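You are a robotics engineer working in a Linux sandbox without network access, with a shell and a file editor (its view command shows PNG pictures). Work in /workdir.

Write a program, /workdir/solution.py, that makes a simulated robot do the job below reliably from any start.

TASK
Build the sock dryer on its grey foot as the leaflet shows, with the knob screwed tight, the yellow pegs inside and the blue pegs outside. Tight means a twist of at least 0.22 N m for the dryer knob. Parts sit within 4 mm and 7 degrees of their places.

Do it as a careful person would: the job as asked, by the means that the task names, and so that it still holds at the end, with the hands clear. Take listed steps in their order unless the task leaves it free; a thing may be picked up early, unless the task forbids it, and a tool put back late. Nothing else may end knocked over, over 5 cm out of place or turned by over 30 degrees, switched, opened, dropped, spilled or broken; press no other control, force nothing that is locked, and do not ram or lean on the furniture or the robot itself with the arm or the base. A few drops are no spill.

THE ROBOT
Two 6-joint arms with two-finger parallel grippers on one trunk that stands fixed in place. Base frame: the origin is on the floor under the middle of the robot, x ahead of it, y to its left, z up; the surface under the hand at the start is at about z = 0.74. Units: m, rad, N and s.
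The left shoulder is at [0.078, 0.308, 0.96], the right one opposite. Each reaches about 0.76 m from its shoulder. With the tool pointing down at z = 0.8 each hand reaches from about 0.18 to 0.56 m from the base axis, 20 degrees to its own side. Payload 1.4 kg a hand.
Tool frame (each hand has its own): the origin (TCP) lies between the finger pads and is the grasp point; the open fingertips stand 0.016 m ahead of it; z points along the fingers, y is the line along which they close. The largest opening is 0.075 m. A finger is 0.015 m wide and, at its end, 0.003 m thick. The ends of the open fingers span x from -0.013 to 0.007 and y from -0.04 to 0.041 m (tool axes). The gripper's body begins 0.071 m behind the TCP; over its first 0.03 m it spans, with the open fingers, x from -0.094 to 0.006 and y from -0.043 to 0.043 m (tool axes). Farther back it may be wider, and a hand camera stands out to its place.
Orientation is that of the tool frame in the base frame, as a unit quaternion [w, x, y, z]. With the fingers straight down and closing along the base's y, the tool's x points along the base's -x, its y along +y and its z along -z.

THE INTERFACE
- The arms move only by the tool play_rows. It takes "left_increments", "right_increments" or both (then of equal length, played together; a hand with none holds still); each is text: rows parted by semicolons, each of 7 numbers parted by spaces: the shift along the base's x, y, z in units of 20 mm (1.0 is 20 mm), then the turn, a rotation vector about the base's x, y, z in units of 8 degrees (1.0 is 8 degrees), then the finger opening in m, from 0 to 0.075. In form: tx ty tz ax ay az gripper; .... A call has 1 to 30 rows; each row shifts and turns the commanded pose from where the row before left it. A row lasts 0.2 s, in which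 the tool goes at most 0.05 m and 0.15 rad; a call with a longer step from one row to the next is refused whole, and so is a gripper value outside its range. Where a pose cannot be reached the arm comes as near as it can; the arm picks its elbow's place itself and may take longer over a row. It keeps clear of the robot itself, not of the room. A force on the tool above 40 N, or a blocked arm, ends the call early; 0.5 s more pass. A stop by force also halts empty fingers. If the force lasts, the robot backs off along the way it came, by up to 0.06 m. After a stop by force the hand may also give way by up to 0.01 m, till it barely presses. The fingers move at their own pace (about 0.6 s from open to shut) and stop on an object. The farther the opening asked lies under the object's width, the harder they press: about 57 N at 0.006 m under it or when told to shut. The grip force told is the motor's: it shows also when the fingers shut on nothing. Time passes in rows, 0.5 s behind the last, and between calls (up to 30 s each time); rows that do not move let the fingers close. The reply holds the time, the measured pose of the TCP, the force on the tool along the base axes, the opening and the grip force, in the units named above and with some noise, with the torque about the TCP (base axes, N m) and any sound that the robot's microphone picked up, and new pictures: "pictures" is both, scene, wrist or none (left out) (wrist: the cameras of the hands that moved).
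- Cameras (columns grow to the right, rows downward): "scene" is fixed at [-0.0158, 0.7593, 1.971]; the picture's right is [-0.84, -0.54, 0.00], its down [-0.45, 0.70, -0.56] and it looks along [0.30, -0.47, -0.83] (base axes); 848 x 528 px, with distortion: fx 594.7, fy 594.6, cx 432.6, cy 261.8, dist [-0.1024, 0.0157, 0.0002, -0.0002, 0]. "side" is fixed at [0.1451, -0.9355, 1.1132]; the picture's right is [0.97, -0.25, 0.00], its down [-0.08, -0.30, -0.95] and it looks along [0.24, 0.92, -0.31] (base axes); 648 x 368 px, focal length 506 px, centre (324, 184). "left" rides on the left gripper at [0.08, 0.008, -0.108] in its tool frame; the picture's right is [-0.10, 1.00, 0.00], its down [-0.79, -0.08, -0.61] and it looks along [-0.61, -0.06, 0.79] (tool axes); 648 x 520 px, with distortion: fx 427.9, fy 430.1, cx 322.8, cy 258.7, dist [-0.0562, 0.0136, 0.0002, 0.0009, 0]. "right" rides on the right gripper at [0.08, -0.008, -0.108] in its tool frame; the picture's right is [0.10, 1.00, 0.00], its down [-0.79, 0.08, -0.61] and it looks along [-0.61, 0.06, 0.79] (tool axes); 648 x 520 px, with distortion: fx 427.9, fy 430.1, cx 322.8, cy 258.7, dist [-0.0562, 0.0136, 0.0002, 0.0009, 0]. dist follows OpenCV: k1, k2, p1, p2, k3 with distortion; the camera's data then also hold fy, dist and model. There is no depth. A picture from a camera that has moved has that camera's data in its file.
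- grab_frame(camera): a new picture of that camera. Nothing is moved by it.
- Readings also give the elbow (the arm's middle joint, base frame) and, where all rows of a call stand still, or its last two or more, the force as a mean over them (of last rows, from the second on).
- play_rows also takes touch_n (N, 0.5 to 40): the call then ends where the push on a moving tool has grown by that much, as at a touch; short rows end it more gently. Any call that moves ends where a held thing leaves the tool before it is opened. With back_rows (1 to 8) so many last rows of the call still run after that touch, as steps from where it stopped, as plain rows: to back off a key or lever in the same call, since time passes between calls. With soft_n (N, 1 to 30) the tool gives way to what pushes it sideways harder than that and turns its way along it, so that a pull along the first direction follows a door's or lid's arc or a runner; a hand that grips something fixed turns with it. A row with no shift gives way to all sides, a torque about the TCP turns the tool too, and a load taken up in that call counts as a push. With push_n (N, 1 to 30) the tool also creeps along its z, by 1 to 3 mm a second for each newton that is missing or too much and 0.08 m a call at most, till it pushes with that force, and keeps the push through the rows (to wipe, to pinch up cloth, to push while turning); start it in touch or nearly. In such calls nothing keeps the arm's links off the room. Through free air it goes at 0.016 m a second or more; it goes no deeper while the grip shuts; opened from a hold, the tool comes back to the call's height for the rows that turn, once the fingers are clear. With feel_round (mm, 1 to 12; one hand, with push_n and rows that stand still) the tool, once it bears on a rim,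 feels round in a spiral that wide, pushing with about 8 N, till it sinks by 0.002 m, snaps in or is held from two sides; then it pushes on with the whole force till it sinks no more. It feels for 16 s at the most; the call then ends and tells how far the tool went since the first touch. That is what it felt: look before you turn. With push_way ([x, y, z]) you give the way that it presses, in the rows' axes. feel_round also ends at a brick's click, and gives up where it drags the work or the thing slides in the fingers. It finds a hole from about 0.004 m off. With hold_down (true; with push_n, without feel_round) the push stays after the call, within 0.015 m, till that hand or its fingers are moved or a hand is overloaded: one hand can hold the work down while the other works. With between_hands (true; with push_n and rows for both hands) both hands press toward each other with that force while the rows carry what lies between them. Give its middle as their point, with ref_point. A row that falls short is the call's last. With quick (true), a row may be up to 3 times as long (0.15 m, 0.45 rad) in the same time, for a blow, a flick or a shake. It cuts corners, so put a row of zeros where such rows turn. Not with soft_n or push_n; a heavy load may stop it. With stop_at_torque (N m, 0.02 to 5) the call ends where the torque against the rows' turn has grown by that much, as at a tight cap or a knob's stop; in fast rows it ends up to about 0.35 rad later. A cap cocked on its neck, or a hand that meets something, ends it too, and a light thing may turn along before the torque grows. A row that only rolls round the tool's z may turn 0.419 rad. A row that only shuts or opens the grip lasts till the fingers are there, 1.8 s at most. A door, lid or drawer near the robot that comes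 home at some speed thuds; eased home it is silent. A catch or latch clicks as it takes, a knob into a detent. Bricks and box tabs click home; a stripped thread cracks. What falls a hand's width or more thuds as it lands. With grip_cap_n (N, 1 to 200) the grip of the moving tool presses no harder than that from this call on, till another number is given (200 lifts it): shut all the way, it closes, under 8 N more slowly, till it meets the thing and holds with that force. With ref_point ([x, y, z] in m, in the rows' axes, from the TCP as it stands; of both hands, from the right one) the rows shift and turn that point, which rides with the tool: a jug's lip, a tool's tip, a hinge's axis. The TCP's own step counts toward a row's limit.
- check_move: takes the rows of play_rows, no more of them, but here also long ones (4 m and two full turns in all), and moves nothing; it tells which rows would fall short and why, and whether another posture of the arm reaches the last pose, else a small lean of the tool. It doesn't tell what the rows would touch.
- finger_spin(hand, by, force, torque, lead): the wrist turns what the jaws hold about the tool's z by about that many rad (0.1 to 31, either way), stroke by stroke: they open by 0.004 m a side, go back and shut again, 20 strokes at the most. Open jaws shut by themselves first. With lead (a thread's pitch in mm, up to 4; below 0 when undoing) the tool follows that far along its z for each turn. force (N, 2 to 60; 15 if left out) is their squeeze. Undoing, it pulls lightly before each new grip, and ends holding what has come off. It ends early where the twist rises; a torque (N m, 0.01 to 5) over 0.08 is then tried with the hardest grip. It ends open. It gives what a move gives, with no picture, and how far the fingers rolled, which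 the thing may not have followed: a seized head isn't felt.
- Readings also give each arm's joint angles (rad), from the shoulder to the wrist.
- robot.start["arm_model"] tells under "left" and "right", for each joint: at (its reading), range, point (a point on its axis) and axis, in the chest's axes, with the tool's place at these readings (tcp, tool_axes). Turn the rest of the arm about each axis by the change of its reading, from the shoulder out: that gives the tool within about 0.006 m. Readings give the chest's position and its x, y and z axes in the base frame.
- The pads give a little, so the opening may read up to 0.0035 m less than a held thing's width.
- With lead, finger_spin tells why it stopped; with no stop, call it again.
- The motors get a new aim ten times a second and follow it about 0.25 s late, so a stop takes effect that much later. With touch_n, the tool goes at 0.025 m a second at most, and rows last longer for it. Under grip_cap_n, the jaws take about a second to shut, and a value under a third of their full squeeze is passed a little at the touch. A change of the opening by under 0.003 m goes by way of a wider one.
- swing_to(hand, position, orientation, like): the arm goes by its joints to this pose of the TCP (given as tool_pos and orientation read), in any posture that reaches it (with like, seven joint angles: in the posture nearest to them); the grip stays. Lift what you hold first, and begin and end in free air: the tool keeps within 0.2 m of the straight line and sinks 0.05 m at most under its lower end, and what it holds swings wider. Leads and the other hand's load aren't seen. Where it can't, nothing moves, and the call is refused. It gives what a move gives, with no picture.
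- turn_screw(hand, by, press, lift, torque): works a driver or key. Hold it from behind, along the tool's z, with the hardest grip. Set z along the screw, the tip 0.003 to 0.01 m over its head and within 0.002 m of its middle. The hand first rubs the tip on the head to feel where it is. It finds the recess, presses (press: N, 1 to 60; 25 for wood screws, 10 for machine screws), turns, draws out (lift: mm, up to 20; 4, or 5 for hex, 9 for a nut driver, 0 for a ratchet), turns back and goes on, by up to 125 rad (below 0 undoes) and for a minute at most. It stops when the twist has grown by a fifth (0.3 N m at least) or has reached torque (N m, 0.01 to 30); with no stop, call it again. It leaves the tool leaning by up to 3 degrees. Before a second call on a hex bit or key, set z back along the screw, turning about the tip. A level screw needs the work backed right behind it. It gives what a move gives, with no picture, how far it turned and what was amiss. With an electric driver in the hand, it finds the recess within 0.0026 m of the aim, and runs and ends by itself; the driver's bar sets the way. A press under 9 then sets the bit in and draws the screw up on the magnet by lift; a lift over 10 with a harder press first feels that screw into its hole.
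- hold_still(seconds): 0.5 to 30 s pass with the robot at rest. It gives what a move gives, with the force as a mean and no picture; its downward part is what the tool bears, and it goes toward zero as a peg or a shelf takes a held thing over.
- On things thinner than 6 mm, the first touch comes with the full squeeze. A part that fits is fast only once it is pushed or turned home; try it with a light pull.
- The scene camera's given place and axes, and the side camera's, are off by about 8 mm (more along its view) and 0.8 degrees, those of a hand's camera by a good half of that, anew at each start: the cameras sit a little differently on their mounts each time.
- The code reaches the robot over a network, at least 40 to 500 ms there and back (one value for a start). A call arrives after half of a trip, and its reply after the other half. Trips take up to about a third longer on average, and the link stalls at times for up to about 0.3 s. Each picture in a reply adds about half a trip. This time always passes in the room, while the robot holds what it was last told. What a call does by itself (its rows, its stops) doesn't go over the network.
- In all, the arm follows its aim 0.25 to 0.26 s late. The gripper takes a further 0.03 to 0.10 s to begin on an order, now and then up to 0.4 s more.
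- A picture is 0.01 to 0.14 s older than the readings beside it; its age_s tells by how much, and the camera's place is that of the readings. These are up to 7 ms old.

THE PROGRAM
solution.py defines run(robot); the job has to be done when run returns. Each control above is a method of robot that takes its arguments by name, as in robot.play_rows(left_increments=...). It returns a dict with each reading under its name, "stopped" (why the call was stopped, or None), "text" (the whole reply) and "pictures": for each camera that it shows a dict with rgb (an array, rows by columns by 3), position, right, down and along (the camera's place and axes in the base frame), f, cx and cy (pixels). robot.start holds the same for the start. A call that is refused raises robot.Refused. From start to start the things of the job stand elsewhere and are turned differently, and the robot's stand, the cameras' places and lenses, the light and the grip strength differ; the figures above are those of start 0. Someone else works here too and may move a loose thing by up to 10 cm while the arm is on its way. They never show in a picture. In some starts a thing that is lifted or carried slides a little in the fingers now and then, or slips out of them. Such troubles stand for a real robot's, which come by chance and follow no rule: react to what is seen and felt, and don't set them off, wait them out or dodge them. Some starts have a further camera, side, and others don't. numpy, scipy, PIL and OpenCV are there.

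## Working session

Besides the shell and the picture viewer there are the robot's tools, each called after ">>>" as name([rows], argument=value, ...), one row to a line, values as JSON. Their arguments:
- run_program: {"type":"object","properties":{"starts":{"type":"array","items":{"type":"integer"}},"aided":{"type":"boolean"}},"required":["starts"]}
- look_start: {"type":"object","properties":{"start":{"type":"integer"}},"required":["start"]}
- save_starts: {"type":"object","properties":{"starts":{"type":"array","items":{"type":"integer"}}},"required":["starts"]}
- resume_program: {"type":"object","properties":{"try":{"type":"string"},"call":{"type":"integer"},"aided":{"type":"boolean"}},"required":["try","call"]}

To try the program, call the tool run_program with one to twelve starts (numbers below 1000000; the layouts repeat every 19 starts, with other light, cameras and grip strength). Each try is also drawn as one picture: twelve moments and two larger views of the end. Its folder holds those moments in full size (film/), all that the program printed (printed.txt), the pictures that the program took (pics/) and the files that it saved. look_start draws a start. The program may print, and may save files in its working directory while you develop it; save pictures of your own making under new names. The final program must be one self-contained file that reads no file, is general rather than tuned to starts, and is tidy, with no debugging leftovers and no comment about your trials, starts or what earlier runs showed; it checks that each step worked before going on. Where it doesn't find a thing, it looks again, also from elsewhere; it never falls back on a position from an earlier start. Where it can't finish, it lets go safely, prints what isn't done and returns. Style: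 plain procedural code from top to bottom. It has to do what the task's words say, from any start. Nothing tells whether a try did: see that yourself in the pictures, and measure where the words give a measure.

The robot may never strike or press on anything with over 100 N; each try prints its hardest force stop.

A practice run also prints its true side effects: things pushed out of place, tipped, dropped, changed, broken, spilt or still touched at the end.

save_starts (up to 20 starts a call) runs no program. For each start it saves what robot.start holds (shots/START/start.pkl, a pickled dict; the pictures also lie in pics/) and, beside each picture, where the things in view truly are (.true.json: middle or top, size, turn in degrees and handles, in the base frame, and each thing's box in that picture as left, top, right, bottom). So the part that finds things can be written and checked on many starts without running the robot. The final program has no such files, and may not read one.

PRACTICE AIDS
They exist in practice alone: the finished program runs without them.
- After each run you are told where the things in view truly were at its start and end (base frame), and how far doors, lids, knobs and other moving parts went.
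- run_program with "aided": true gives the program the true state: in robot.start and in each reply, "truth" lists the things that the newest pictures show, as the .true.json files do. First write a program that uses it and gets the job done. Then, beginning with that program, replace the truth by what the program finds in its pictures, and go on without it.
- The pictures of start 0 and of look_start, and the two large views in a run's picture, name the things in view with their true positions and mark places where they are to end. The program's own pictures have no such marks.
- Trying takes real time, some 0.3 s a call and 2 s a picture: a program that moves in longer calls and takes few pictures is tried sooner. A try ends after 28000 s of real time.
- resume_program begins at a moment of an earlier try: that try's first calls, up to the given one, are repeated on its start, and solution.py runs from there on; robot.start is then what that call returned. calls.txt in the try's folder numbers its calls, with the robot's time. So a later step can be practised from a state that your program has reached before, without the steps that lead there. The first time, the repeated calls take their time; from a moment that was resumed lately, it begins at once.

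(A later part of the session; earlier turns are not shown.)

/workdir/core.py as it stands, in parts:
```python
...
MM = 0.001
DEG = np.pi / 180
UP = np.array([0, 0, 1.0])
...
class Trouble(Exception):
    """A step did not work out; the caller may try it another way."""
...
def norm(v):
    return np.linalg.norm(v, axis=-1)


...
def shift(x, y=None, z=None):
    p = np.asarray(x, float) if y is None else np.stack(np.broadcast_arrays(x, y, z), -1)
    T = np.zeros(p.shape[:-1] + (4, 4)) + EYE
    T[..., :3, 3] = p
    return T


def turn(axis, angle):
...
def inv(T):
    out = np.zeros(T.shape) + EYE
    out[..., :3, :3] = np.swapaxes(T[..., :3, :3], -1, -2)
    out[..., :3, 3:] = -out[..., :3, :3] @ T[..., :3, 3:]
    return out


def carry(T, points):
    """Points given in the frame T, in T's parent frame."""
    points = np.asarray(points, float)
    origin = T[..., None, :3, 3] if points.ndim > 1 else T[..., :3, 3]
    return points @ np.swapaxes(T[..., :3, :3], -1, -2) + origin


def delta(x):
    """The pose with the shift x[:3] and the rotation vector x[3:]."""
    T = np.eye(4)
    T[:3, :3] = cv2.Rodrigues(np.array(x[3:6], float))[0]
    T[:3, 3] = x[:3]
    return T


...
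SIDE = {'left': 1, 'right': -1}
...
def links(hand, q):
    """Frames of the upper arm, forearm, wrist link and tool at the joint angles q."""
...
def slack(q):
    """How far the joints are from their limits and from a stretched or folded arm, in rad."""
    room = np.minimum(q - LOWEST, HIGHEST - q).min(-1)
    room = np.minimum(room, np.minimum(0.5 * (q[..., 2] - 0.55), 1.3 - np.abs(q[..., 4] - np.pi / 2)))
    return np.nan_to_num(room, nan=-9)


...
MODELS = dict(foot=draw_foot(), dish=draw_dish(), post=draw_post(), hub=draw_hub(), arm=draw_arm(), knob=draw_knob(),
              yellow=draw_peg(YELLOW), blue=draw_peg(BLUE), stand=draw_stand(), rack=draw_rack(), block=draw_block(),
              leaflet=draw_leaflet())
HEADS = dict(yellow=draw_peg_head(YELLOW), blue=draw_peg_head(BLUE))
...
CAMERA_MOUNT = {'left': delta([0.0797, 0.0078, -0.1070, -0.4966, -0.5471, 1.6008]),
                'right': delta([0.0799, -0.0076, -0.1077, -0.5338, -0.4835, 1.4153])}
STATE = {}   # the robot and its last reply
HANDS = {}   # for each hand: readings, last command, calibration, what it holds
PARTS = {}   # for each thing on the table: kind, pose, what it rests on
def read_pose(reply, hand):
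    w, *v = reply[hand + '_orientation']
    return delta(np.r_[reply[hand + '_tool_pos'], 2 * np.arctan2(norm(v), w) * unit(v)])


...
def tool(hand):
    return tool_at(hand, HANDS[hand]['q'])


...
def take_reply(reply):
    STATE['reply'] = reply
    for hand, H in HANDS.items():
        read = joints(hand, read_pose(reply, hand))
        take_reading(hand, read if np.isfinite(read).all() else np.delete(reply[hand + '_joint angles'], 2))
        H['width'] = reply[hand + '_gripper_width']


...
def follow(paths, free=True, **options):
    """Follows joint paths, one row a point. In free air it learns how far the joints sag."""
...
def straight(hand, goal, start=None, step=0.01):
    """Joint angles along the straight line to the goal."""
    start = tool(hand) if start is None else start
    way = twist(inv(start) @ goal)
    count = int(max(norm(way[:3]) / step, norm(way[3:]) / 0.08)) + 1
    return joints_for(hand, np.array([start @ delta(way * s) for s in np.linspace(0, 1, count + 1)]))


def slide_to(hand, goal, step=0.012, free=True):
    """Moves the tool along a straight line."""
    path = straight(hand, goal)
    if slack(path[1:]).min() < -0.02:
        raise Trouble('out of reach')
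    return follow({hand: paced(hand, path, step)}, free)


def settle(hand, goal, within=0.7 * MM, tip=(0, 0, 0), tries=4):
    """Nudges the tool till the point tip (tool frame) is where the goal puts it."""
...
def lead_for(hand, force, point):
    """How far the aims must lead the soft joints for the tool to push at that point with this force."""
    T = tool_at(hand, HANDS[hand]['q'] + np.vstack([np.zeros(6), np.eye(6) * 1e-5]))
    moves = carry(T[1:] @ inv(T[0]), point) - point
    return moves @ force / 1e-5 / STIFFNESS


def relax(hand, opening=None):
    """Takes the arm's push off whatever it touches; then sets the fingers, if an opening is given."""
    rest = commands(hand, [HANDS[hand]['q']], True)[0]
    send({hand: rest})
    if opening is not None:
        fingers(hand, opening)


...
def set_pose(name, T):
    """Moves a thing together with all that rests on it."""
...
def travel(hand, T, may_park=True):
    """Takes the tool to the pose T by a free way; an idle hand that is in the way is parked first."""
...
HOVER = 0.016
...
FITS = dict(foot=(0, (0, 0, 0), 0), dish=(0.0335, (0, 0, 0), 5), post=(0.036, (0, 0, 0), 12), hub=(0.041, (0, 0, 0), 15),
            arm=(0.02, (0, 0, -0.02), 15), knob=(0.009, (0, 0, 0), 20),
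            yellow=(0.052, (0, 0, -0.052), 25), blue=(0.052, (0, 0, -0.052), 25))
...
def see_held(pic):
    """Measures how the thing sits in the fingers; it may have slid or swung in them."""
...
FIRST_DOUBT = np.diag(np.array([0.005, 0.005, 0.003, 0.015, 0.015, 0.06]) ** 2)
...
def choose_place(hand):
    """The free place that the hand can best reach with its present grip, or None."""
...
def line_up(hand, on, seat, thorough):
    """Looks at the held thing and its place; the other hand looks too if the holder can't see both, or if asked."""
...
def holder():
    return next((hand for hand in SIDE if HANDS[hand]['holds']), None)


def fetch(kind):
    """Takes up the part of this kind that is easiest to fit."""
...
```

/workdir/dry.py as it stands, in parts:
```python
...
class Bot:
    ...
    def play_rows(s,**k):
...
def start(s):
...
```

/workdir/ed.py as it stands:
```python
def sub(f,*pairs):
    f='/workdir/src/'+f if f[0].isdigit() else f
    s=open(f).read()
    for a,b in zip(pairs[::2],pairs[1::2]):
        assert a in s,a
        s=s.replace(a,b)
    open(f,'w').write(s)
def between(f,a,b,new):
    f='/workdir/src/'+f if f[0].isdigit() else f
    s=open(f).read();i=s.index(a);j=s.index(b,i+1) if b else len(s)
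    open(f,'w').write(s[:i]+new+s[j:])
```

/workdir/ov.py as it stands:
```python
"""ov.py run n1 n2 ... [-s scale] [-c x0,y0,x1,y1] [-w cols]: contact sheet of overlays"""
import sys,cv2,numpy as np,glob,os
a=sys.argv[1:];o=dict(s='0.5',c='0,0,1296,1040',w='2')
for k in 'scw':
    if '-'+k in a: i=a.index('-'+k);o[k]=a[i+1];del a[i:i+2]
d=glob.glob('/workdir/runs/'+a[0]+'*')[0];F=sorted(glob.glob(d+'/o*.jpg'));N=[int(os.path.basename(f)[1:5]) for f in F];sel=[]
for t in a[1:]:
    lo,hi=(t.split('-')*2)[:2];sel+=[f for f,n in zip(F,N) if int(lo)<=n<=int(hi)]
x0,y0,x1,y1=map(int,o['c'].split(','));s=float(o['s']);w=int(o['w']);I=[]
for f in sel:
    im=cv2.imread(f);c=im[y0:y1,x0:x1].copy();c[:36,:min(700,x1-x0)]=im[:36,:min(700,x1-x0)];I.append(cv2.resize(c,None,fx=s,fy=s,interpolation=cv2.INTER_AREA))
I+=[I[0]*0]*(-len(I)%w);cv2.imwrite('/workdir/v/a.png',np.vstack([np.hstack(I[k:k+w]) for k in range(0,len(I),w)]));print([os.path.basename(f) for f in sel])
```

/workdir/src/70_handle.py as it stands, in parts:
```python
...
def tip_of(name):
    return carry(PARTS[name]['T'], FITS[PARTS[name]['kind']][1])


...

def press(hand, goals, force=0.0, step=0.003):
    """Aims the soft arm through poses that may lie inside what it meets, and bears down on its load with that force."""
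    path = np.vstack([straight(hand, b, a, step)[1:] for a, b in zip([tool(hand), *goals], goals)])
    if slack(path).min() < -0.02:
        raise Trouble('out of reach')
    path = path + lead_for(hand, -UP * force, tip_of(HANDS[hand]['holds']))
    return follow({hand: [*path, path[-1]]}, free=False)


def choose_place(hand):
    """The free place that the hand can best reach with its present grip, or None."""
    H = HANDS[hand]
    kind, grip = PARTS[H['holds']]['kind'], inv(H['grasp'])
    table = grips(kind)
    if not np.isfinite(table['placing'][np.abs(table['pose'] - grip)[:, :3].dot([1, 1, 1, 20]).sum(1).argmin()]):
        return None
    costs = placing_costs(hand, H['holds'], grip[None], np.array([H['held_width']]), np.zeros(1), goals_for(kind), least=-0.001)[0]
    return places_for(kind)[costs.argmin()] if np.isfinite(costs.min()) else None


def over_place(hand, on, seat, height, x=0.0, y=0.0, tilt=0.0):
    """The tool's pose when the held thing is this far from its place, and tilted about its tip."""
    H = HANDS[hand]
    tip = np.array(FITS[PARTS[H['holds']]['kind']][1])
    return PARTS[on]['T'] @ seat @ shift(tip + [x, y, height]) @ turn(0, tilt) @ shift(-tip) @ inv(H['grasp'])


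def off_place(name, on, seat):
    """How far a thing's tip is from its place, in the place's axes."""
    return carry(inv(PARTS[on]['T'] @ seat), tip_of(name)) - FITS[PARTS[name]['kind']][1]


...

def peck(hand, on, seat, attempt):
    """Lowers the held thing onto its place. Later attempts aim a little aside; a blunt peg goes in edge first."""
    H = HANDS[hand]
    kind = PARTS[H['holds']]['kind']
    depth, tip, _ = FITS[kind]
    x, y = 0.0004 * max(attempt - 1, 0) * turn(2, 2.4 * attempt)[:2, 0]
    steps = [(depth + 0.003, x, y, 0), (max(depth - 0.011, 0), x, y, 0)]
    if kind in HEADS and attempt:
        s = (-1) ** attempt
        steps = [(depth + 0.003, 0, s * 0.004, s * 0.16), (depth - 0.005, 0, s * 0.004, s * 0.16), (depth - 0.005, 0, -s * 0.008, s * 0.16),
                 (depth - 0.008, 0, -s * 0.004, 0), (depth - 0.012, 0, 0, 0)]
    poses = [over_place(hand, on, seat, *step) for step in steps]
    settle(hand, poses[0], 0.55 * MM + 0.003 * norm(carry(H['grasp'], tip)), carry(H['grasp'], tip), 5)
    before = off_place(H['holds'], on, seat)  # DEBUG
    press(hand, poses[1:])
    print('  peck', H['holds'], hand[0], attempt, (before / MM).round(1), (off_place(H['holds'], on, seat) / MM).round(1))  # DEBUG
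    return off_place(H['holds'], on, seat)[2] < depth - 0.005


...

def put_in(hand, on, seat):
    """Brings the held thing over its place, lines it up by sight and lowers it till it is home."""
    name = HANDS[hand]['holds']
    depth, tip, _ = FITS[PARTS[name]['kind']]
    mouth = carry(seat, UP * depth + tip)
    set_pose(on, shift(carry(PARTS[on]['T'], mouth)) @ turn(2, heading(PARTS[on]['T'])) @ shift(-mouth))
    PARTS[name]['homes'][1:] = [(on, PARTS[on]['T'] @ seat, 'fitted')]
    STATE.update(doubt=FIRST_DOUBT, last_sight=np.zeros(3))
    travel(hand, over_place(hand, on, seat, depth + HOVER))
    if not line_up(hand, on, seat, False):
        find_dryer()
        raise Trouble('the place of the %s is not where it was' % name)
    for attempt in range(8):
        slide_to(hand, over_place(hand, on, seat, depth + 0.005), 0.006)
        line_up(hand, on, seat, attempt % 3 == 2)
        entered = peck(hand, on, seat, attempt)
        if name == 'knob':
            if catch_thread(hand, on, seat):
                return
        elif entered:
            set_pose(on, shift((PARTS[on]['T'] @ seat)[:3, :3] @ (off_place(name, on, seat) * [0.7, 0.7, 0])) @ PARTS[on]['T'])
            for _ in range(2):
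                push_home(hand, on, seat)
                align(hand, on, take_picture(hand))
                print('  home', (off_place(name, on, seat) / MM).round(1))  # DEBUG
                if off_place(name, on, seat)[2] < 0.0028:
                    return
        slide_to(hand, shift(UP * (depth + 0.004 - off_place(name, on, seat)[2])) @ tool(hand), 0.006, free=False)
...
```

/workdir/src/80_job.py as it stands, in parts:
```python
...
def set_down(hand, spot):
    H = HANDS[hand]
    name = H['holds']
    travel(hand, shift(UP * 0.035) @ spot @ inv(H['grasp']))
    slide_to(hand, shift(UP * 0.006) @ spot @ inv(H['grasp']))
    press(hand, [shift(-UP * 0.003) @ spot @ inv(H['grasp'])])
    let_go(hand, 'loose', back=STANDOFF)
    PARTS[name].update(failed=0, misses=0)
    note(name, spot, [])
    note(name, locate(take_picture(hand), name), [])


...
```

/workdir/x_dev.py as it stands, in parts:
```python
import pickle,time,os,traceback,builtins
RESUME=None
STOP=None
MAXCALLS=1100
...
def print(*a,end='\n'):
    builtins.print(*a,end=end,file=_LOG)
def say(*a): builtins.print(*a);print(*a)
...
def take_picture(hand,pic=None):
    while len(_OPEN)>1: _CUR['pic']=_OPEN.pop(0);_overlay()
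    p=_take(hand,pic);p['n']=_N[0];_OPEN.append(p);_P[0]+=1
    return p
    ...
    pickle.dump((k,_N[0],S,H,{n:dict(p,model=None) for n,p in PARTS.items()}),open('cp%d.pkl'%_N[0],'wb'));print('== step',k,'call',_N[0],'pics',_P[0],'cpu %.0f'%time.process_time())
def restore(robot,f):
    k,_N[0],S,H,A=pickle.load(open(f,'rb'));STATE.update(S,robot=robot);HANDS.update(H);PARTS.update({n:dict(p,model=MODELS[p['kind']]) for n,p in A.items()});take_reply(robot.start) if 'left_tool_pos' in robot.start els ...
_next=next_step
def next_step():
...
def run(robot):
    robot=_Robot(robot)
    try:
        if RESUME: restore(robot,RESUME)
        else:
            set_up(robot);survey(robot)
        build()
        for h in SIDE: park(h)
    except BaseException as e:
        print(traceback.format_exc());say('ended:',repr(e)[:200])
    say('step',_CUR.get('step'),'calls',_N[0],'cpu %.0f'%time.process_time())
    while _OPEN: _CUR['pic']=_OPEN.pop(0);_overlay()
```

```bash
cd /workdir && cat ed.py && python - <<'E'
from ed import *
f='src/70_handle.py'
between(f,'def press(hand, goals','def choose_place','''def press(hand, goals, forces, step=0.003):
    """Aims the soft arm through poses that may lie inside what it meets, bearing down on its load with these forces."""
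    lead, path = lead_for(hand, -UP, tip_of(HANDS[hand]['holds'])), []
    for a, b, before, force in zip([tool(hand), *goals], goals, [forces[0], *forces], forces):
        leg = straight(hand, b, a, step)
        if slack(leg).min() < -0.02:
            raise Trouble('out of reach')
        path += list((leg + np.linspace(before, force, len(leg))[:, None] * lead)[1:])
    return follow({hand: [*path, path[-1]]}, free=False)


''')
between(f,'def over_place(','def off_place','''def over_place(hand, on, seat, height, aside=(0, 0), tilt=(0, 0, 0)):
    """The tool's pose when the held thing is this far from its place, and turned about its tip."""
    H = HANDS[hand]
    tip = np.array(FITS[PARTS[H['holds']]['kind']][1])
    return PARTS[on]['T'] @ seat @ shift(tip) @ delta([*aside[:2], height, *tilt]) @ shift(-tip) @ inv(H['grasp'])


''')
between(f,'def peck(','def put_in','''EDGE_FIRST = dict(dish=-8 * DEG, yellow=9 * DEG, blue=9 * DEG)


def peck(hand, on, seat, attempt):
    """Lowers the held thing onto its place. A blunt one is tilted, drawn across the mouth till it catches, and set upright."""
    H = HANDS[hand]
    kind = PARTS[H['holds']]['kind']
    depth, tip, _ = FITS[kind]
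    way = turn(2, np.pi / 2 + attempt * (np.pi if kind in HEADS else 2.4))[:3, 0]
    steps, forces = [(depth + 0.003,), (depth - 0.003,), (depth - 0.004,)], [0, 2.5]
    if kind in EDGE_FIRST:
        tilt = EDGE_FIRST[kind] * np.cross(way, UP)
        steps = [(depth + 0.004, 0.0045 * way, tilt), (depth - 0.002, 0.0045 * way, tilt), (depth - 0.002, -0.002 * way, tilt),
                 (depth - 0.003, -0.011 * way, tilt), (depth - 0.004, -0.006 * way, tilt / 2), (depth - 0.006, -0.002 * way)]
        forces = [0, 0.8, 1.2, 1.5, 2]
    poses = [over_place(hand, on, seat, *step) for step in steps]
    slide_to(hand, poses[0], 0.006)
    settle(hand, poses[0], 0.8 * MM + 0.003 * norm(carry(H['grasp'], tip)), carry(H['grasp'], tip), 4)
    before = off_place(H['holds'], on, seat)  # DEBUG
    press(hand, poses[1:], forces)
    print('  peck', H['holds'], hand[0], attempt, (before / MM).round(1), (off_place(H['holds'], on, seat) / MM).round(1))  # DEBUG


def sway(hand, on, seat, height, force, radius, twisting=3 * DEG):
    """Works the held thing round and to and fro while bearing down on it."""
    angles = np.linspace(0, 4 * np.pi, 21)
    sizes = np.sqrt(np.sin(angles / 4).clip(0))
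    poses = [over_place(hand, on, seat, height, size * radius * turn(2, angle)[:2, 0], UP * size * twisting * np.sin(1.5 * angle))
             for angle, size in zip(angles, sizes)]
    press(hand, poses, [force] * len(poses), 0.007)
    print('  sway', force, (off_place(HANDS[hand]['holds'], on, seat) / MM).round(1), STATE['reply'][hand + '_ft_force'])  # DEBUG


def has_entered(hand, on, seat):
    name = HANDS[hand]['holds']
    off = off_place(name, on, seat)
    return off[2] < FITS[PARTS[name]['kind']][0] - 0.006 and norm(off[:2]) < 0.008


def push_home(hand, on, seat):
    """Pushes a thing that has entered its place straight down, and works it on where it sticks."""
    name = HANDS[hand]['holds']
    press(hand, [over_place(hand, on, seat, 0)], [1.5], 0.004)
    print('  push', (off_place(name, on, seat) / MM).round(1), STATE['reply'][hand + '_ft_force'])  # DEBUG
    for force in (3, 4, 6, 8):
        before = off_place(name, on, seat)[2]
        if before < 0.0012:
            break
        sway(hand, on, seat, max(before - 0.006, -0.001), force, 0.001 * force, 1.5 * DEG)
        if off_place(name, on, seat)[2] < 0.003 and before - off_place(name, on, seat)[2] < 0.0006:
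            break
    relax(hand)


''')
sub(f,'''        entered = peck(hand, on, seat, attempt)
''','''        peck(hand, on, seat, attempt)
        if name != 'knob' and not has_entered(hand, on, seat):
            sway(hand, on, seat, depth - 0.004, 2.5, 0.006)
''','elif entered:','elif has_entered(hand, on, seat):')
sub('src/80_job.py',"press(hand, [shift(-UP * 0.003) @ spot @ inv(H['grasp'])])","press(hand, [shift(-UP * 0.003) @ spot @ inv(H['grasp'])], [0])")
s=open('x_dev.py').read()
s=s.replace("RESUME=None","RESUME=None\nLAB={}")
a=s.index('def restore');b=s.index('_next=next_step')
s=s[:a]+'''def restore(robot,files):
    import glob
    def far(f):
        H=pickle.load(open(f,'rb'))[3];return sum(norm(links(h,H[h]['motors'])[3][:3,3]-robot.start[h+'_tool_pos']) for h in SIDE)
    def far_pic(f):
        H=pickle.load(open(f,'rb'))[3];h,p=next(iter(robot.start['pictures'].items()));return norm((links(h,H[h]['motors'])[3]@CAMERA_MOUNT[h])[:3,3]-p['position'])
    f=min(files,key=far if 'left_tool_pos' in robot.start else far_pic);say('resume',f[-28:])
    k,_N[0],S,H,A=pickle.load(open(f,'rb'));STATE.update(dict(absent=[],room_made=True) if 'absent' not in S else {});STATE.update(S,robot=robot);HANDS.update(H)
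    PARTS.update({n:dict(dict(failed=0,misses=0,homes=[]),**dict(p,model=MODELS[p['kind']])) for n,p in A.items()})
    for p in PARTS.values():
        if p['state']=='fitted' and 'seat' not in p: p['seat']=inv(PARTS[p['on']]['T'])@p['T']
    if 'left_tool_pos' in robot.start: take_reply(robot.start)
    return f
'''+s[b:]
s=s.replace('''        if RESUME: restore(robot,RESUME)
''','''        if RESUME:
            f=restore(robot,RESUME)
            if f in LAB: LAB[f]();raise SystemExit('lab done')
''')
open('x_dev.py','w').write(s)
E
cat build.py; sed -n '38p;131p' runs/015_start41/calls.txt; sed -n 438p runs/013_start23/calls.txt
```

```text
def sub(f,*pairs):
    f='/workdir/src/'+f if f[0].isdigit() else f
    s=open(f).read()
    for a,b in zip(pairs[::2],pairs[1::2]):
        assert a in s,a
        s=s.replace(a,b)
    open(f,'w').write(s)
def between(f,a,b,new):
    f='/workdir/src/'+f if f[0].isdigit() else f
    s=open(f).read();i=s.index(a);j=s.index(b,i+1) if b else len(s)
    open(f,'w').write(s[:i]+new+s[j:])
import glob,sys
src=''.join(open(f).read() for f in sorted(glob.glob('/workdir/src/[0-9]*.py')))
open('/workdir/core.py','w').write(src)
extra=''.join('\n'+open(f).read() for f in sys.argv[1:])
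open('/workdir/solution.py','w').write(src+extra)
print(len(src.splitlines()),'lines')
38 81.5 s grab_frame
131 212.9 s grab_frame
438 766.4 s play_rows
```

```bash
cd /workdir && cat > x_lab.py <<'E'
def lab_out(hand,on,seat,depth):
    name=HANDS[hand]['holds']
    for _ in range(4):
        h=off_place(name,on,seat)[2]
        if h>depth+0.006: break
        hs=np.linspace(h,depth+0.014,int((depth+0.014-h)/0.003)+3)[1:]
        press(hand,[over_place(hand,on,seat,z,0.003*turn(2,k*1.0)[:2,0]*(z<depth)) for k,z in enumerate(hs)],[0]*len(hs),0.007)
def lab(kind,trials,watcher):
    while not holder(): fetch(kind)
    hand=holder();on,seat=choose_place(hand);name=HANDS[hand]['holds'];depth,tip,_=FITS[kind]
    STATE.update(doubt=FIRST_DOUBT,last_sight=np.zeros(3))
    travel(hand,over_place(hand,on,seat,depth+HOVER))
    if watcher: line_up(hand,on,seat,False)
    for a in range(6):
        peck(hand,on,seat,a)
        if not has_entered(hand,on,seat): sway(hand,on,seat,depth-0.004,2.5,0.006)
        if has_entered(hand,on,seat): break
        lab_out(hand,on,seat,depth)
    push_home(hand,on,seat)
    ref=off_place(name,on,seat);print('REF',ref/MM)
    set_pose(on,shift((PARTS[on]['T']@seat)[:3,:3]@(ref*[1,1,ref[2]<0.003]))@PARTS[on]['T']);T0=PARTS[on]['T']
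    tilt0=dict(EDGE_FIRST)
    for k,(v,ex,ey,yaw) in enumerate(trials):
        lab_out(hand,on,seat,depth)
        set_pose(on,shift([ex*MM,ey*MM,0])@T0@turn(2,yaw*DEG))
        EDGE_FIRST.clear();EDGE_FIRST.update(tilt0)
        print('T',v,ex,ey,yaw)
        if v=='plain': EDGE_FIRST.pop(kind,0)
        if v=='tilt' and kind=='post': EDGE_FIRST[kind]=6*DEG
        if v=='feel':
            slide_to(hand,over_place(hand,on,seat,depth+0.002),0.006);settle(hand,over_place(hand,on,seat,depth+0.002))
            r=STATE['robot'].play_rows(**{hand+'_increments':';'.join(['0 0 0 0 0 0 0']*3)},pictures='none',push_n=5,feel_round=8,push_way=[0,0,-1])
            take_reply(r);HANDS[hand]['sent']=read_pose(r,hand);print('  ',r['text'].split('\n')[0][:200],off_place(name,on,seat)/MM)
        else:
            peck(hand,on,seat,k)
            if not has_entered(hand,on,seat): sway(hand,on,seat,depth-0.004,2.5,0.006)
        ok=has_entered(hand,on,seat)
        set_pose(on,T0)
        if ok and k%4==0: push_home(hand,on,seat)
        print('R',v,ex,ey,yaw,ok)
        if k%4==3: see_held(take_picture(hand))
OFF=[(0,0,0),(2,0,1),(0,-2,-1),(-2,2,0),(3,1,2),(-1,-3,0),(-3,0,-2),(2,3,1)]
R='/workdir/runs/'
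RESUME=[R+'015_start41/cp38.pkl',R+'015_start41/cp131.pkl',R+'013_start23/cp438.pkl']
LAB={RESUME[0]:lambda:lab('dish',[(v,*o) for v in('tilt',) for o in OFF+OFF[::-1]]+[(v,*o) for v in('plain','feel') for o in OFF[1:6]],False),
     RESUME[1]:lambda:lab('post',[(v,*o) for v in('plain','tilt') for o in OFF]+[('feel',*o) for o in OFF[1:6]],True)}
MAXCALLS=600
E
python build.py x_dev.py x_lab.py && python -c "import solution"
```

```text
2435 lines
```

>>> resume_program(try="015_start41", call=38)

```text
start 41: the program ran to its end; ended at 692 s after 248 calls; force stops 0; side effects: dryer dish is still touched; picture: runs/016_start41/film.png
truly, at the start (base frame, m): dryer foot middle [0.319, 0.019, 0.766], turned 94.0 degrees; drip dish middle [0.269, 0.45, 0.753], turned -95.0 degrees; square post middle [0.475, 0.347, 0.855], turned -111.0 degrees; dryer hub middle [0.654, 0.347, 0.751], turned 57.0 degrees; dryer arm middle [0.2, -0.202, 0.759], turned -74.0 degrees; yellow sock peg middle [0.429, -0.114, 0.788], turned -95.0 degrees; blue sock peg middle [0.477, -0.118, 0.788], turned -95.0 degrees; dryer arm middle [0.246, -0.188, 0.759], turned -74.0 degrees; yellow sock peg middle [0.424, -0.16, 0.788], turned -95.0 degrees; blue sock peg middle [0.472, -0.164, 0.788], turned -95.0 degrees; dryer arm middle [0.386, 0.171, 0.749], turned 32.0 degrees; yellow sock peg middle [0.468, -0.21, 0.788], turned -95.0 degrees; blue sock peg middle [0.42, -0.205, 0.788], turned -95.0 degrees; dryer arm middle [0.424, -0.346, 0.749], turned 169.0 degrees; yellow sock peg middle [0.464, -0.256, 0.788], turned -95.0 degrees; blue sock peg middle [0.416, -0.251, 0.788], turned -95.0 degrees
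truly, at the end (base frame, m): dryer foot middle [0.289, 0.001, 0.766], turned 92.0 degrees; drip dish middle [0.302, 0.008, 0.806], turned -44.0 degrees; square post middle [0.475, 0.347, 0.855], turned -111.0 degrees; dryer hub middle [0.654, 0.347, 0.751], turned 57.0 degrees; dryer arm middle [0.2, -0.202, 0.759], turned -74.0 degrees; yellow sock peg middle [0.429, -0.114, 0.788], turned -95.0 degrees; blue sock peg middle [0.477, -0.118, 0.788], turned -95.0 degrees; dryer arm middle [0.246, -0.188, 0.759], turned -74.0 degrees; yellow sock peg middle [0.424, -0.16, 0.788], turned -95.0 degrees; blue sock peg middle [0.472, -0.164, 0.788], turned -95.0 degrees; dryer arm middle [0.386, 0.171, 0.749], turned 32.0 degrees; yellow sock peg middle [0.468, -0.21, 0.788], turned -95.0 degrees; blue sock peg middle [0.42, -0.205, 0.788], turned -95.0 degrees; dryer arm middle [0.424, -0.346, 0.749], turned 169.0 degrees; yellow sock peg middle [0.464, -0.256, 0.788], turned -95.0 degrees; blue sock peg middle [0.416, -0.251, 0.788], turned -95.0 degrees
resume ir/runs/015_start41/cp38.pkl
ended: SystemExit('lab done')
step None calls 286 cpu 14
```

>>> resume_program(try="015_start41", call=131)

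```text
start 41: the program ran to its end; ended at 236 s after 14 calls; force stops 0; side effects: dryer dish is still touched; picture: runs/017_start41/film.png
truly, at the start (base frame, m): dryer foot middle [0.319, 0.019, 0.766], turned 94.0 degrees; drip dish middle [0.269, 0.45, 0.753], turned -95.0 degrees; square post middle [0.475, 0.347, 0.855], turned -111.0 degrees; dryer hub middle [0.654, 0.347, 0.751], turned 57.0 degrees; dryer arm middle [0.2, -0.202, 0.759], turned -74.0 degrees; yellow sock peg middle [0.429, -0.114, 0.788], turned -95.0 degrees; blue sock peg middle [0.477, -0.118, 0.788], turned -95.0 degrees; dryer arm middle [0.246, -0.188, 0.759], turned -74.0 degrees; yellow sock peg middle [0.424, -0.16, 0.788], turned -95.0 degrees; blue sock peg middle [0.472, -0.164, 0.788], turned -95.0 degrees; dryer arm middle [0.386, 0.171, 0.749], turned 32.0 degrees; yellow sock peg middle [0.468, -0.21, 0.788], turned -95.0 degrees; blue sock peg middle [0.42, -0.205, 0.788], turned -95.0 degrees; dryer arm middle [0.424, -0.346, 0.749], turned 169.0 degrees; yellow sock peg middle [0.464, -0.256, 0.788], turned -95.0 degrees; blue sock peg middle [0.416, -0.251, 0.788], turned -95.0 degrees
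truly, at the end (base frame, m): dryer foot middle [0.289, 0.001, 0.766], turned 92.0 degrees; drip dish middle [0.465, 0.35, 0.945], turned -69.0 degrees; square post middle [0.514, 0.332, 0.859], turned -111.0 degrees; dryer hub middle [0.654, 0.347, 0.751], turned 57.0 degrees; dryer arm middle [0.2, -0.202, 0.759], turned -74.0 degrees; yellow sock peg middle [0.429, -0.114, 0.788], turned -95.0 degrees; blue sock peg middle [0.477, -0.118, 0.788], turned -95.0 degrees; dryer arm middle [0.246, -0.188, 0.759], turned -74.0 degrees; yellow sock peg middle [0.424, -0.16, 0.788], turned -95.0 degrees; blue sock peg middle [0.472, -0.164, 0.788], turned -95.0 degrees; dryer arm middle [0.386, 0.171, 0.749], turned 32.0 degrees; yellow sock peg middle [0.468, -0.21, 0.788], turned -95.0 degrees; blue sock peg middle [0.42, -0.205, 0.788], turned -95.0 degrees; dryer arm middle [0.424, -0.346, 0.749], turned 169.0 degrees; yellow sock peg middle [0.464, -0.256, 0.788], turned -95.0 degrees; blue sock peg middle [0.416, -0.251, 0.788], turned -95.0 degrees
resume r/runs/015_start41/cp131.pkl
ended: Trouble('could not grip the post')
step None calls 145 cpu 5
```

```bash
cd /workdir; ls -d runs/01[6-9]*; for d in runs/016* runs/017*; do echo $d; cut -c1-150 $d/log.txt | grep -v '^T ' | tr -s ' ' | awk '{printf "%s", $0; if ($1=="R"||$1=="REF") printf "\n"}' | sed 's/peck [a-z]* [lr] [0-9]*//g'; done
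```

```text
runs/016_start41
runs/017_start41
runs/016_start41
resume ir/runs/015_start41/cp38.pkltake dish left 0.3  [ 0.2 5.1 37.1] [-0.6 4.9 35.2] sway 2.5 [ 0.5 4.5 35.6] [2.1, -0.5, 5.7]  [-3.3 -3.8 37.9] [-2.8 -4.7 35.8] sway 2.5 [-1.6 -4.1 35.6] [2.2, -1.9, 4.5]  [ 3.9 -0.6 37.2] [ 2.9 -0.2 35.3] sway 2.5 [ 2. -1.7 35.7] [2.5, -0.8, 4.4]  [-4.1 1.9 38.2] [-2.9 1.3 34.8] sway 2.5 [-1.7 0. 35.1] [2.2, -1.3, 3.9]  [ 1.3 -4.5 37.1] [ 1.1 -7. 35.9] sway 2.5 [ 0.7 -6.1 35.9] [3.4, -1.6, 4.2]  [ 2.8 3.9 36.7] [ 2.4 2.9 35.5] sway 2.5 [ 3.5 0.1 35.7] [3.3, -0.7, 4.8] push [-1.5 -1.8 34.1] [3.8, -0.3, 17.9] sway 3 [ 1.2 -2.3 35.2] [3.2, -1.3, 4.7] sway 4 [ 1.2 -2.2 35. ] [2.5, -1.1, 4.6] sway 6 [ 1.3 -2.2 35. ] [3.5, -1.7, 7.4] sway 8 [ 1.8 -2.4 34.6] [1.0, 0.8, 9.7]REF [ 0.6 -1.3 36. ]
  [-0.3 4.1 37.2] [-0.7 4.2 35.7] sway 2.5 [ 0.9 -3.5 35.3] [3.0, -1.1, 4.1]R tilt 0 0 0 False
  [-3.8 -3.5 37.1] [-3.3 -4.5 35.9] sway 2.5 [-1.7 -4.3 35.4] [3.2, -2.3, 6.1]R tilt 2 0 1 False
  [ 4.3 0.3 37.3] [ 2.8 0.7 34.9] sway 2.5 [ 1.7 -1. 35.3] [3.4, -1.7, 6.1]R tilt 0 -2 -1 False
  [-4.3 2.8 37.1] [-3.6 2.6 35.8] sway 2.5 [ 0.6 -3.1 35.2] [2.5, -1.2, 4.6]R tilt -2 2 0 False
  [ 0.7 -4.2 38.1] [ 0.9 -5.9 35.9] sway 2.5 [ 0.8 -5.1 35.7] [4.9, -1.7, 5.1]R tilt 3 1 2 False
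  [ 3.3 4.2 37.7] [ 2.1 2.2 35.4] sway 2.5 [ 1.6 1.3 35.6] [2.1, -2.6, 4.3]R tilt -1 -3 0 False
  [-4.9 -2.4 37.3] [-3.8 -2.8 35.9] sway 2.5 [-2.5 -3. 35.8] [1.2, -1.6, 5.1]R tilt -3 0 -2 False
  [ 3.8 -1.9 36.8] [ 2.6 -1. 35.3] sway 2.5 [ 1.9 -1.3 35.5] [2.7, -1.0, 5.5]R tilt 2 3 1 False
  [-2.3 5.1 37.5] [-2.1 4.4 35.2] sway 2.5 [ 0.2 3.7 35.3] [2.1, 0.1, 5.7]R tilt 2 3 1 False
  [-1.9 -4.8 37.6] [-1.7 -5.7 35.7] sway 2.5 [-1.2 -4.8 35.3] [3.0, -2.2, 4.9]R tilt -3 0 -2 False
  [ 4.4 2.8 36.5] [ 3.7 3.1 35.4] sway 2.5 [ 2.5 2.1 35.6] [2.1, -0.1, 4.0]R tilt -1 -3 0 False
  [-4.2 0.5 38.7] [-2.2 -0.4 35.2] sway 2.5 [-2.2 -0.2 35.4] [3.5, -1.4, 6.0]R tilt 3 1 2 False
  [ 1.9 -3.8 36.9] [ 1.6 -4.6 35.7] sway 2.5 [ 0.7 -4.1 35.8] [3.9, -1.1, 5.7]R tilt -2 2 0 False
  [ 0.7 6. 37.1] [ 0.5 5.5 35.4] sway 2.5 [ 1.8 3.7 35.8] [2.1, -0.4, 4.8]R tilt 0 -2 -1 False
  [-4.1 -2.8 37.8] [-3.1 -4.3 36.2] sway 2.5 [-2.1 -3.7 35.7] [3.0, -2.1, 4.1]R tilt 2 0 1 False
  [ 4.8 2. 36. ] [ 3.3 0.5 35.5] sway 2.5 [ 2. -0.6 35.8] [3.6, -1.4, 4.1]R tilt 0 0 0 False
  [-0. 0.3 35.7] [ 0.6 0. 35. ] sway 2.5 [ 0.1 -0.6 35.3] [3.0, -1.1, 4.1]R plain 2 0 1 False
  [-0. 1. 36.1] [ 0.6 0.6 35.1] sway 2.5 [ 0.3 0.4 35.3] [2.9, -1.1, 4.5]R plain 0 -2 -1 False
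  [ 0.4 -0.2 36.1] [ 0.8 -0.6 35.2] sway 2.5 [ 0.3 -0.9 35.5] [3.4, -1.7, 5.3]R plain -2 2 0 False
  [ 0.4 -0.1 36.5] [ 0.7 -0.7 35. ] sway 2.5 [ 0.3 -1.7 35.5] [2.3, -1.9, 5.8]R plain 3 1 2 False
  [-0.7 -0.3 36.9] [ 0.7 -0.7 34.9] sway 2.5 [-0.1 -1.3 35.4] [4.6, -2.5, 3.7]R plain -1 -3 0 False
 clock: 568.3 [ 0.8 1. 36.4]R feel 2 0 1 False
 clock: 596.5 [ 0.1 17.1 35.7]R feel 0 -2 -1 False
 clock: 625.6 [-1.5 -9.9 36.5]R feel -2 2 0 False
 clock: 659.1 [ 0.2 9.7 35.2]R feel 3 1 2 False
 clock: 692.0 [ 8.9 -0.4 36.7]R feel -1 -3 0 False
Traceback (most recent call last): File "solution.py", line 2509, in run if f in LAB: LAB[f]();raise SystemExit('lab done') ^^^^^^^^^^^^^^^^^^^^^^^^^^^^SystemExit: lab doneended: SystemExit('lab done')step None calls 286 cpu 14runs/017_start41
resume r/runs/015_start41/cp131.pkltake post left 0.2Traceback (most recent call last): File "solution.py", line 2509, in run if f in LAB: LAB[f]();raise SystemExit('lab done') ~~~~~~^^ File "solution.py", line 2564, in <lambda> RESUME[1]:lambda:lab('post',[(v,*o) for v in('plain','tilt') for o in OFF]+[('feel',*o) for o in OFF[1:6]],True)} ~~~^^^^^^^^^^^^^^^^^^^^^^^^^^^^^^^^^^^^^^^^^^^^^^^^^^^^^^^^^^^^^^^^^^^^^^^^^^^^^^^^^^^^^^^^^^^^ File "solution.py", line 2527, in lab while not holder(): fetch(kind) ~~~~~^^^^^^ File "solution.py", line 2323, in fetch take_up(hand, name, number) ~~~~~~~^^^^^^^^^^^^^^^^^^^^ File "solution.py", line 1780, in take_up take(hand, name, number) ~~~~^^^^^^^^^^^^^^^^^^^^ File "solution.py", line 1772, in take close_on(hand, name, T @ grip, grip, width, table['cost'][number] >= AWKWARD) ~~~~~~~~^^^^^^^^^^^^^^^^^^^^^^^^^^^^^^^^^^^^^^^^^^^^^^^^^^^^^^^^^^^^^^^^^^^^^ File "solution.py", line 1747, in close_on raise Trouble('could not grip the ' + name)<run_path>.Trouble: could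 not grip the postended: Trouble('could not grip the post')step None calls 145 cpu 5
```

View /workdir/runs/017_start41/film.png

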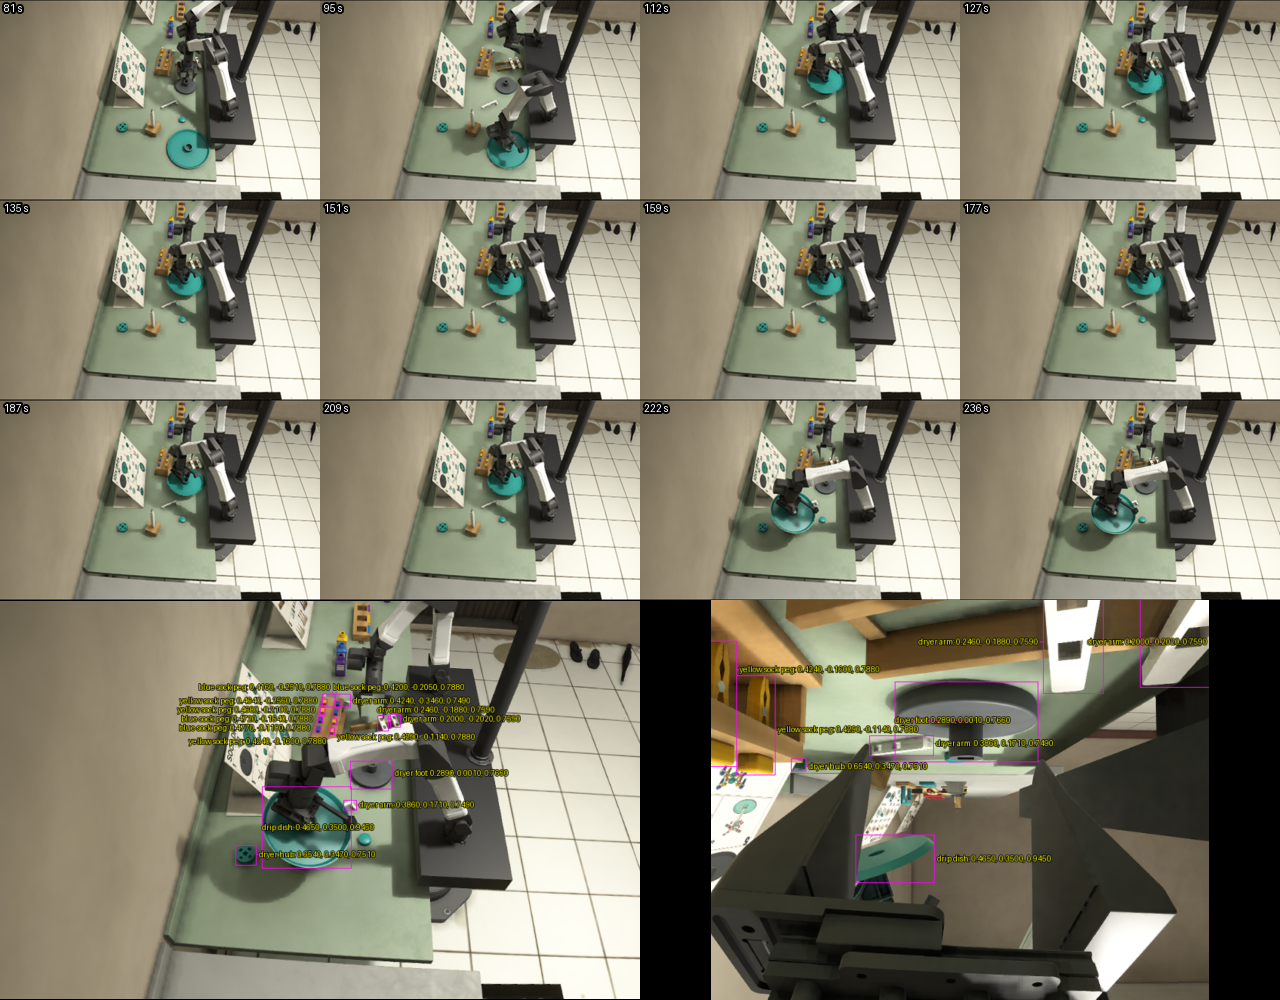

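```bash
cd /workdir && ls runs/017_start41 runs/016_start41 | head -60; cut -c1-420 runs/017_start41/texts.txt | head -5; sed -n '125,135p' runs/017_start41/calls.txt; grep -n feel runs/016_start41/texts.txt | cut -c1-1200 | head -2
```

```text
runs/016_start41:
calls.txt
film
film.png
log.txt
o0041.jpg
o0046.jpg
o0118.jpg
o0150.jpg
o0182.jpg
o0214.jpg
o0242.jpg
o0266.jpg
pics
printed.txt
solution.py
texts.txt

runs/017_start41:
calls.txt
film
film.png
log.txt
o0134.jpg
pics
printed.txt
solution.py
texts.txt
132 play_rows {'pictures': 'none', 'left_increments': 1} clock: 212.6 | left_tool_pos: [0.2963, 0.0083, 0.8157] | left_orientation: [-0.032, 0.37, 0.928, -0.025] | left_ft_force: [-0.4, 0.2, 0.0] | left_mean force: [-0.85, 0.55, -0.29] | left_torque: [-0.02, 0.01, 0.0] | left_gripper_width: 0.0442 | left_finger_force: 56.2 | left_joint angles: [0.848, 0.733, 0.0, 1.497, 0.944, 1.497, 0.087] | left_elbow: [0.189, 0.15
133 play_rows {'pictures': 'none', 'left_increments': 23} clock: 221.4 | left_tool_pos: [0.468, 0.3475, 0.9596] | left_orientation: [0.15, 0.187, 0.97, -0.045] | left_ft_force: [-3.3, -0.6, -0.5] | left_torque: [0.01, -0.02, 0.01] | left_gripper_width: 0.0441 | left_finger_force: 55.5 | left_joint angles: [-0.138, 0.447, 0.0, 1.344, 1.091, 1.391, -0.494] | left_elbow: [0.1918, 0.3175, 1.1956] | right_tool_pos: [0.297
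134 grab_frame {'camera': 'left'} taken
135 play_rows {'pictures': 'none', 'left_increments': 5} clock: 223.9 | left_tool_pos: [0.4704, 0.3467, 0.9255] | left_orientation: [0.135, 0.184, 0.973, -0.046] | left_ft_force: [-4.0, -1.4, -0.7] | left_torque: [0.0, 0.01, 0.0] | left_gripper_width: 0.0441 | left_finger_force: 56.2 | left_joint angles: [-0.133, 0.49, 0.0, 1.412, 1.009, 1.401, -0.487] | left_elbow: [0.2021, 0.3186, 1.1903] | right_tool_pos: [0.2979,
136 play_rows {'pictures': 'none', 'left_increments': 3} clock: 225.2 | left_tool_pos: [0.474, 0.3449, 0.9267] | left_orientation: [0.139, 0.184, 0.972, -0.047] | left_ft_force: [2.3, 1.0, 0.1] | left_torque: [0.01, 0.05, -0.03] | left_gripper_width: 0.0441 | left_finger_force: 56.1 | left_joint angles: [-0.129, 0.497, 0.0, 1.4, 1.007, 1.396, -0.483] | left_elbow: [0.2062, 0.3209, 1.191] | right_tool_pos: [0.2979, -0
125 205.1 s play_rows
126 206.0 s play_rows
127 206.2 s grab_frame
128 207.3 s play_rows
129 208.9 s play_rows
130 210.8 s play_rows
131 211.0 s grab_frame
132 212.6 s play_rows
133 221.4 s play_rows
134 221.6 s grab_frame
135 223.9 s play_rows
212:250 play_rows {'left_increments': 3, 'pictures': 'none', 'push_n': 5, 'feel_round': 8, 'push_way': [0, 0, -1]} clock: 568.3 | left_tool_pos: [0.2964, 0.0085, 0.8139] | left_orientation: [0.011, -0.031, 0.999, -0.021] | left_ft_force: [3.3, -2.7, 6.1] | left_mean force: [0.62, 0.29, 5.62] | left_torque: [0.09, 0.09, -0.03] | left_gripper_width: 0.0441 | left_finger_force: 54.3 | left_joint angles: [0.796, 0.607, 0.0, 1.707, 0.782, 1.56, 0.859] | left_elbow: [0.1743, 0.1805, 1.1761] | right_tool_pos: [0.1965, -0.199, 0.908] | right_orientation: [-0.127, 0.171, 0.976, -0.051] | right_ft_force: [-0.9, 0.6, -0.8] | right_mean force: [-0.03, -0.01, -0.01] | right_torque: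 [0.0, -0.02, -0.02] | right_gripper_width: 0.0751 | right_finger_force: 0.1 | right_joint angles: [0.407, 0.023, 0.0, 2.173, 1.215, 1.517, 0.747] | right_elbow: [0.0831, -0.2907, 1.2217] | left joints allow a turn about the tool's z of: [2.967, -1.222] | the left tool went since the first touch: [-0.0011, 0.0005, 0.0012] | chest position: [0.0, -0.0, 0.9602] | chest axes: [[1.0, 0.0, 0.0], [0.0, 1.0, 0.0], [0.0, 0.0, 1.0]]
219:257 play_rows {'left_increments': 3, 'pictures': 'none', 'push_n': 5, 'feel_round': 8, 'push_way': [0, 0, -1]} clock: 596.5 | left_tool_pos: [0.2831, 0.0166, 0.8134] | left_orientation: [-0.01, -0.002, 1.0, -0.004] | left_ft_force: [1.6, -1.1, 5.1] | left_mean force: [-0.05, 1.93, 5.84] | left_torque: [-0.02, 0.01, 0.0] | left_gripper_width: 0.0441 | left_finger_force: 54.6 | left_joint angles: [0.806, 0.611, 0.0, 1.712, 0.827, 1.552, 0.812] | left_elbow: [0.1808, 0.1741, 1.1768] | right_tool_pos: [0.1965, -0.199, 0.908] | right_orientation: [-0.127, 0.171, 0.976, -0.051] | right_ft_force: [-0.4, 0.9, -0.7] | right_mean force: [-0.06, 0.01, 0.06] | right_torque: [0.05, 0.0, 0.01] | right_gripper_width: 0.0751 | right_finger_force: 0.0 | right_joint angles: [0.407, 0.023, 0.0, 2.173, 1.215, 1.517, 0.747] | right_elbow: [0.0831, -0.2907, 1.2217] | left joints allow a turn about the tool's z of: [2.967, -1.222] | the left tool went since the first touch: [-0.0005, -0.0011, -0.0019] | chest position: [0.0, -0.0, 0.9602] | chest axes: [[1.0, 0.0, 0.0], [0.0, 1.0, 0.0], [0.0, 0.0, 1.0]]
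```

```bash
cd /workdir && python ov.py 016_start41 46 118 150 182 214 242 -s 0.5 -w 3; python - <<'E'
import pickle,numpy as np
np.set_printoptions(precision=4,suppress=True)
k,n,S,H,A=pickle.load(open('runs/015_start41/cp38.pkl','rb'));print(A['foot']['T'][:3,3]);
k,n,S,H,A=pickle.load(open('runs/015_start41/cp131.pkl','rb'));print(A['foot']['T'][:3,3]);
E
grep -o "^[0-9]* play_rows.*left_orientation: [^|]*" runs/016_start41/texts.txt | sed "s/{.*}//" | tail -2; grep -o "^[0-9]* play_rows.*left_orientation: [^|]*" runs/015_start41/texts.txt | sed "s/{.*}//" | grep -E "^12[3-7] "
```

```text
['o0046.jpg', 'o0118.jpg', 'o0150.jpg', 'o0182.jpg', 'o0214.jpg', 'o0242.jpg']
[0.2963 0.0056 0.7407]
[0.2958 0.0047 0.7404]
285 play_rows  clock: 675.1 | left_tool_pos: [0.3021, 0.0099, 0.8138] | left_orientation: [-0.001, -0.013, 1.0, 0.006] 
286 play_rows  clock: 692.0 | left_tool_pos: [0.3008, 0.0108, 0.8142] | left_orientation: [0.011, -0.016, 1.0, -0.012] 
123 play_rows  clock: 203.5 | left_tool_pos: [0.2967, 0.0082, 0.8013] | left_orientation: [-0.026, 0.372, 0.928, -0.021] 
124 play_rows  clock: 205.8 | left_tool_pos: [0.2976, 0.0074, 0.7803] | left_orientation: [-0.025, 0.37, 0.928, -0.021] 
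125 play_rows  clock: 207.1 | left_tool_pos: [0.2977, 0.0075, 0.78] | left_orientation: [-0.024, 0.369, 0.929, -0.02] 
126 play_rows  clock: 208.0 | left_tool_pos: [0.2965, 0.0074, 0.7807] | left_orientation: [-0.026, 0.37, 0.928, -0.021] 
```

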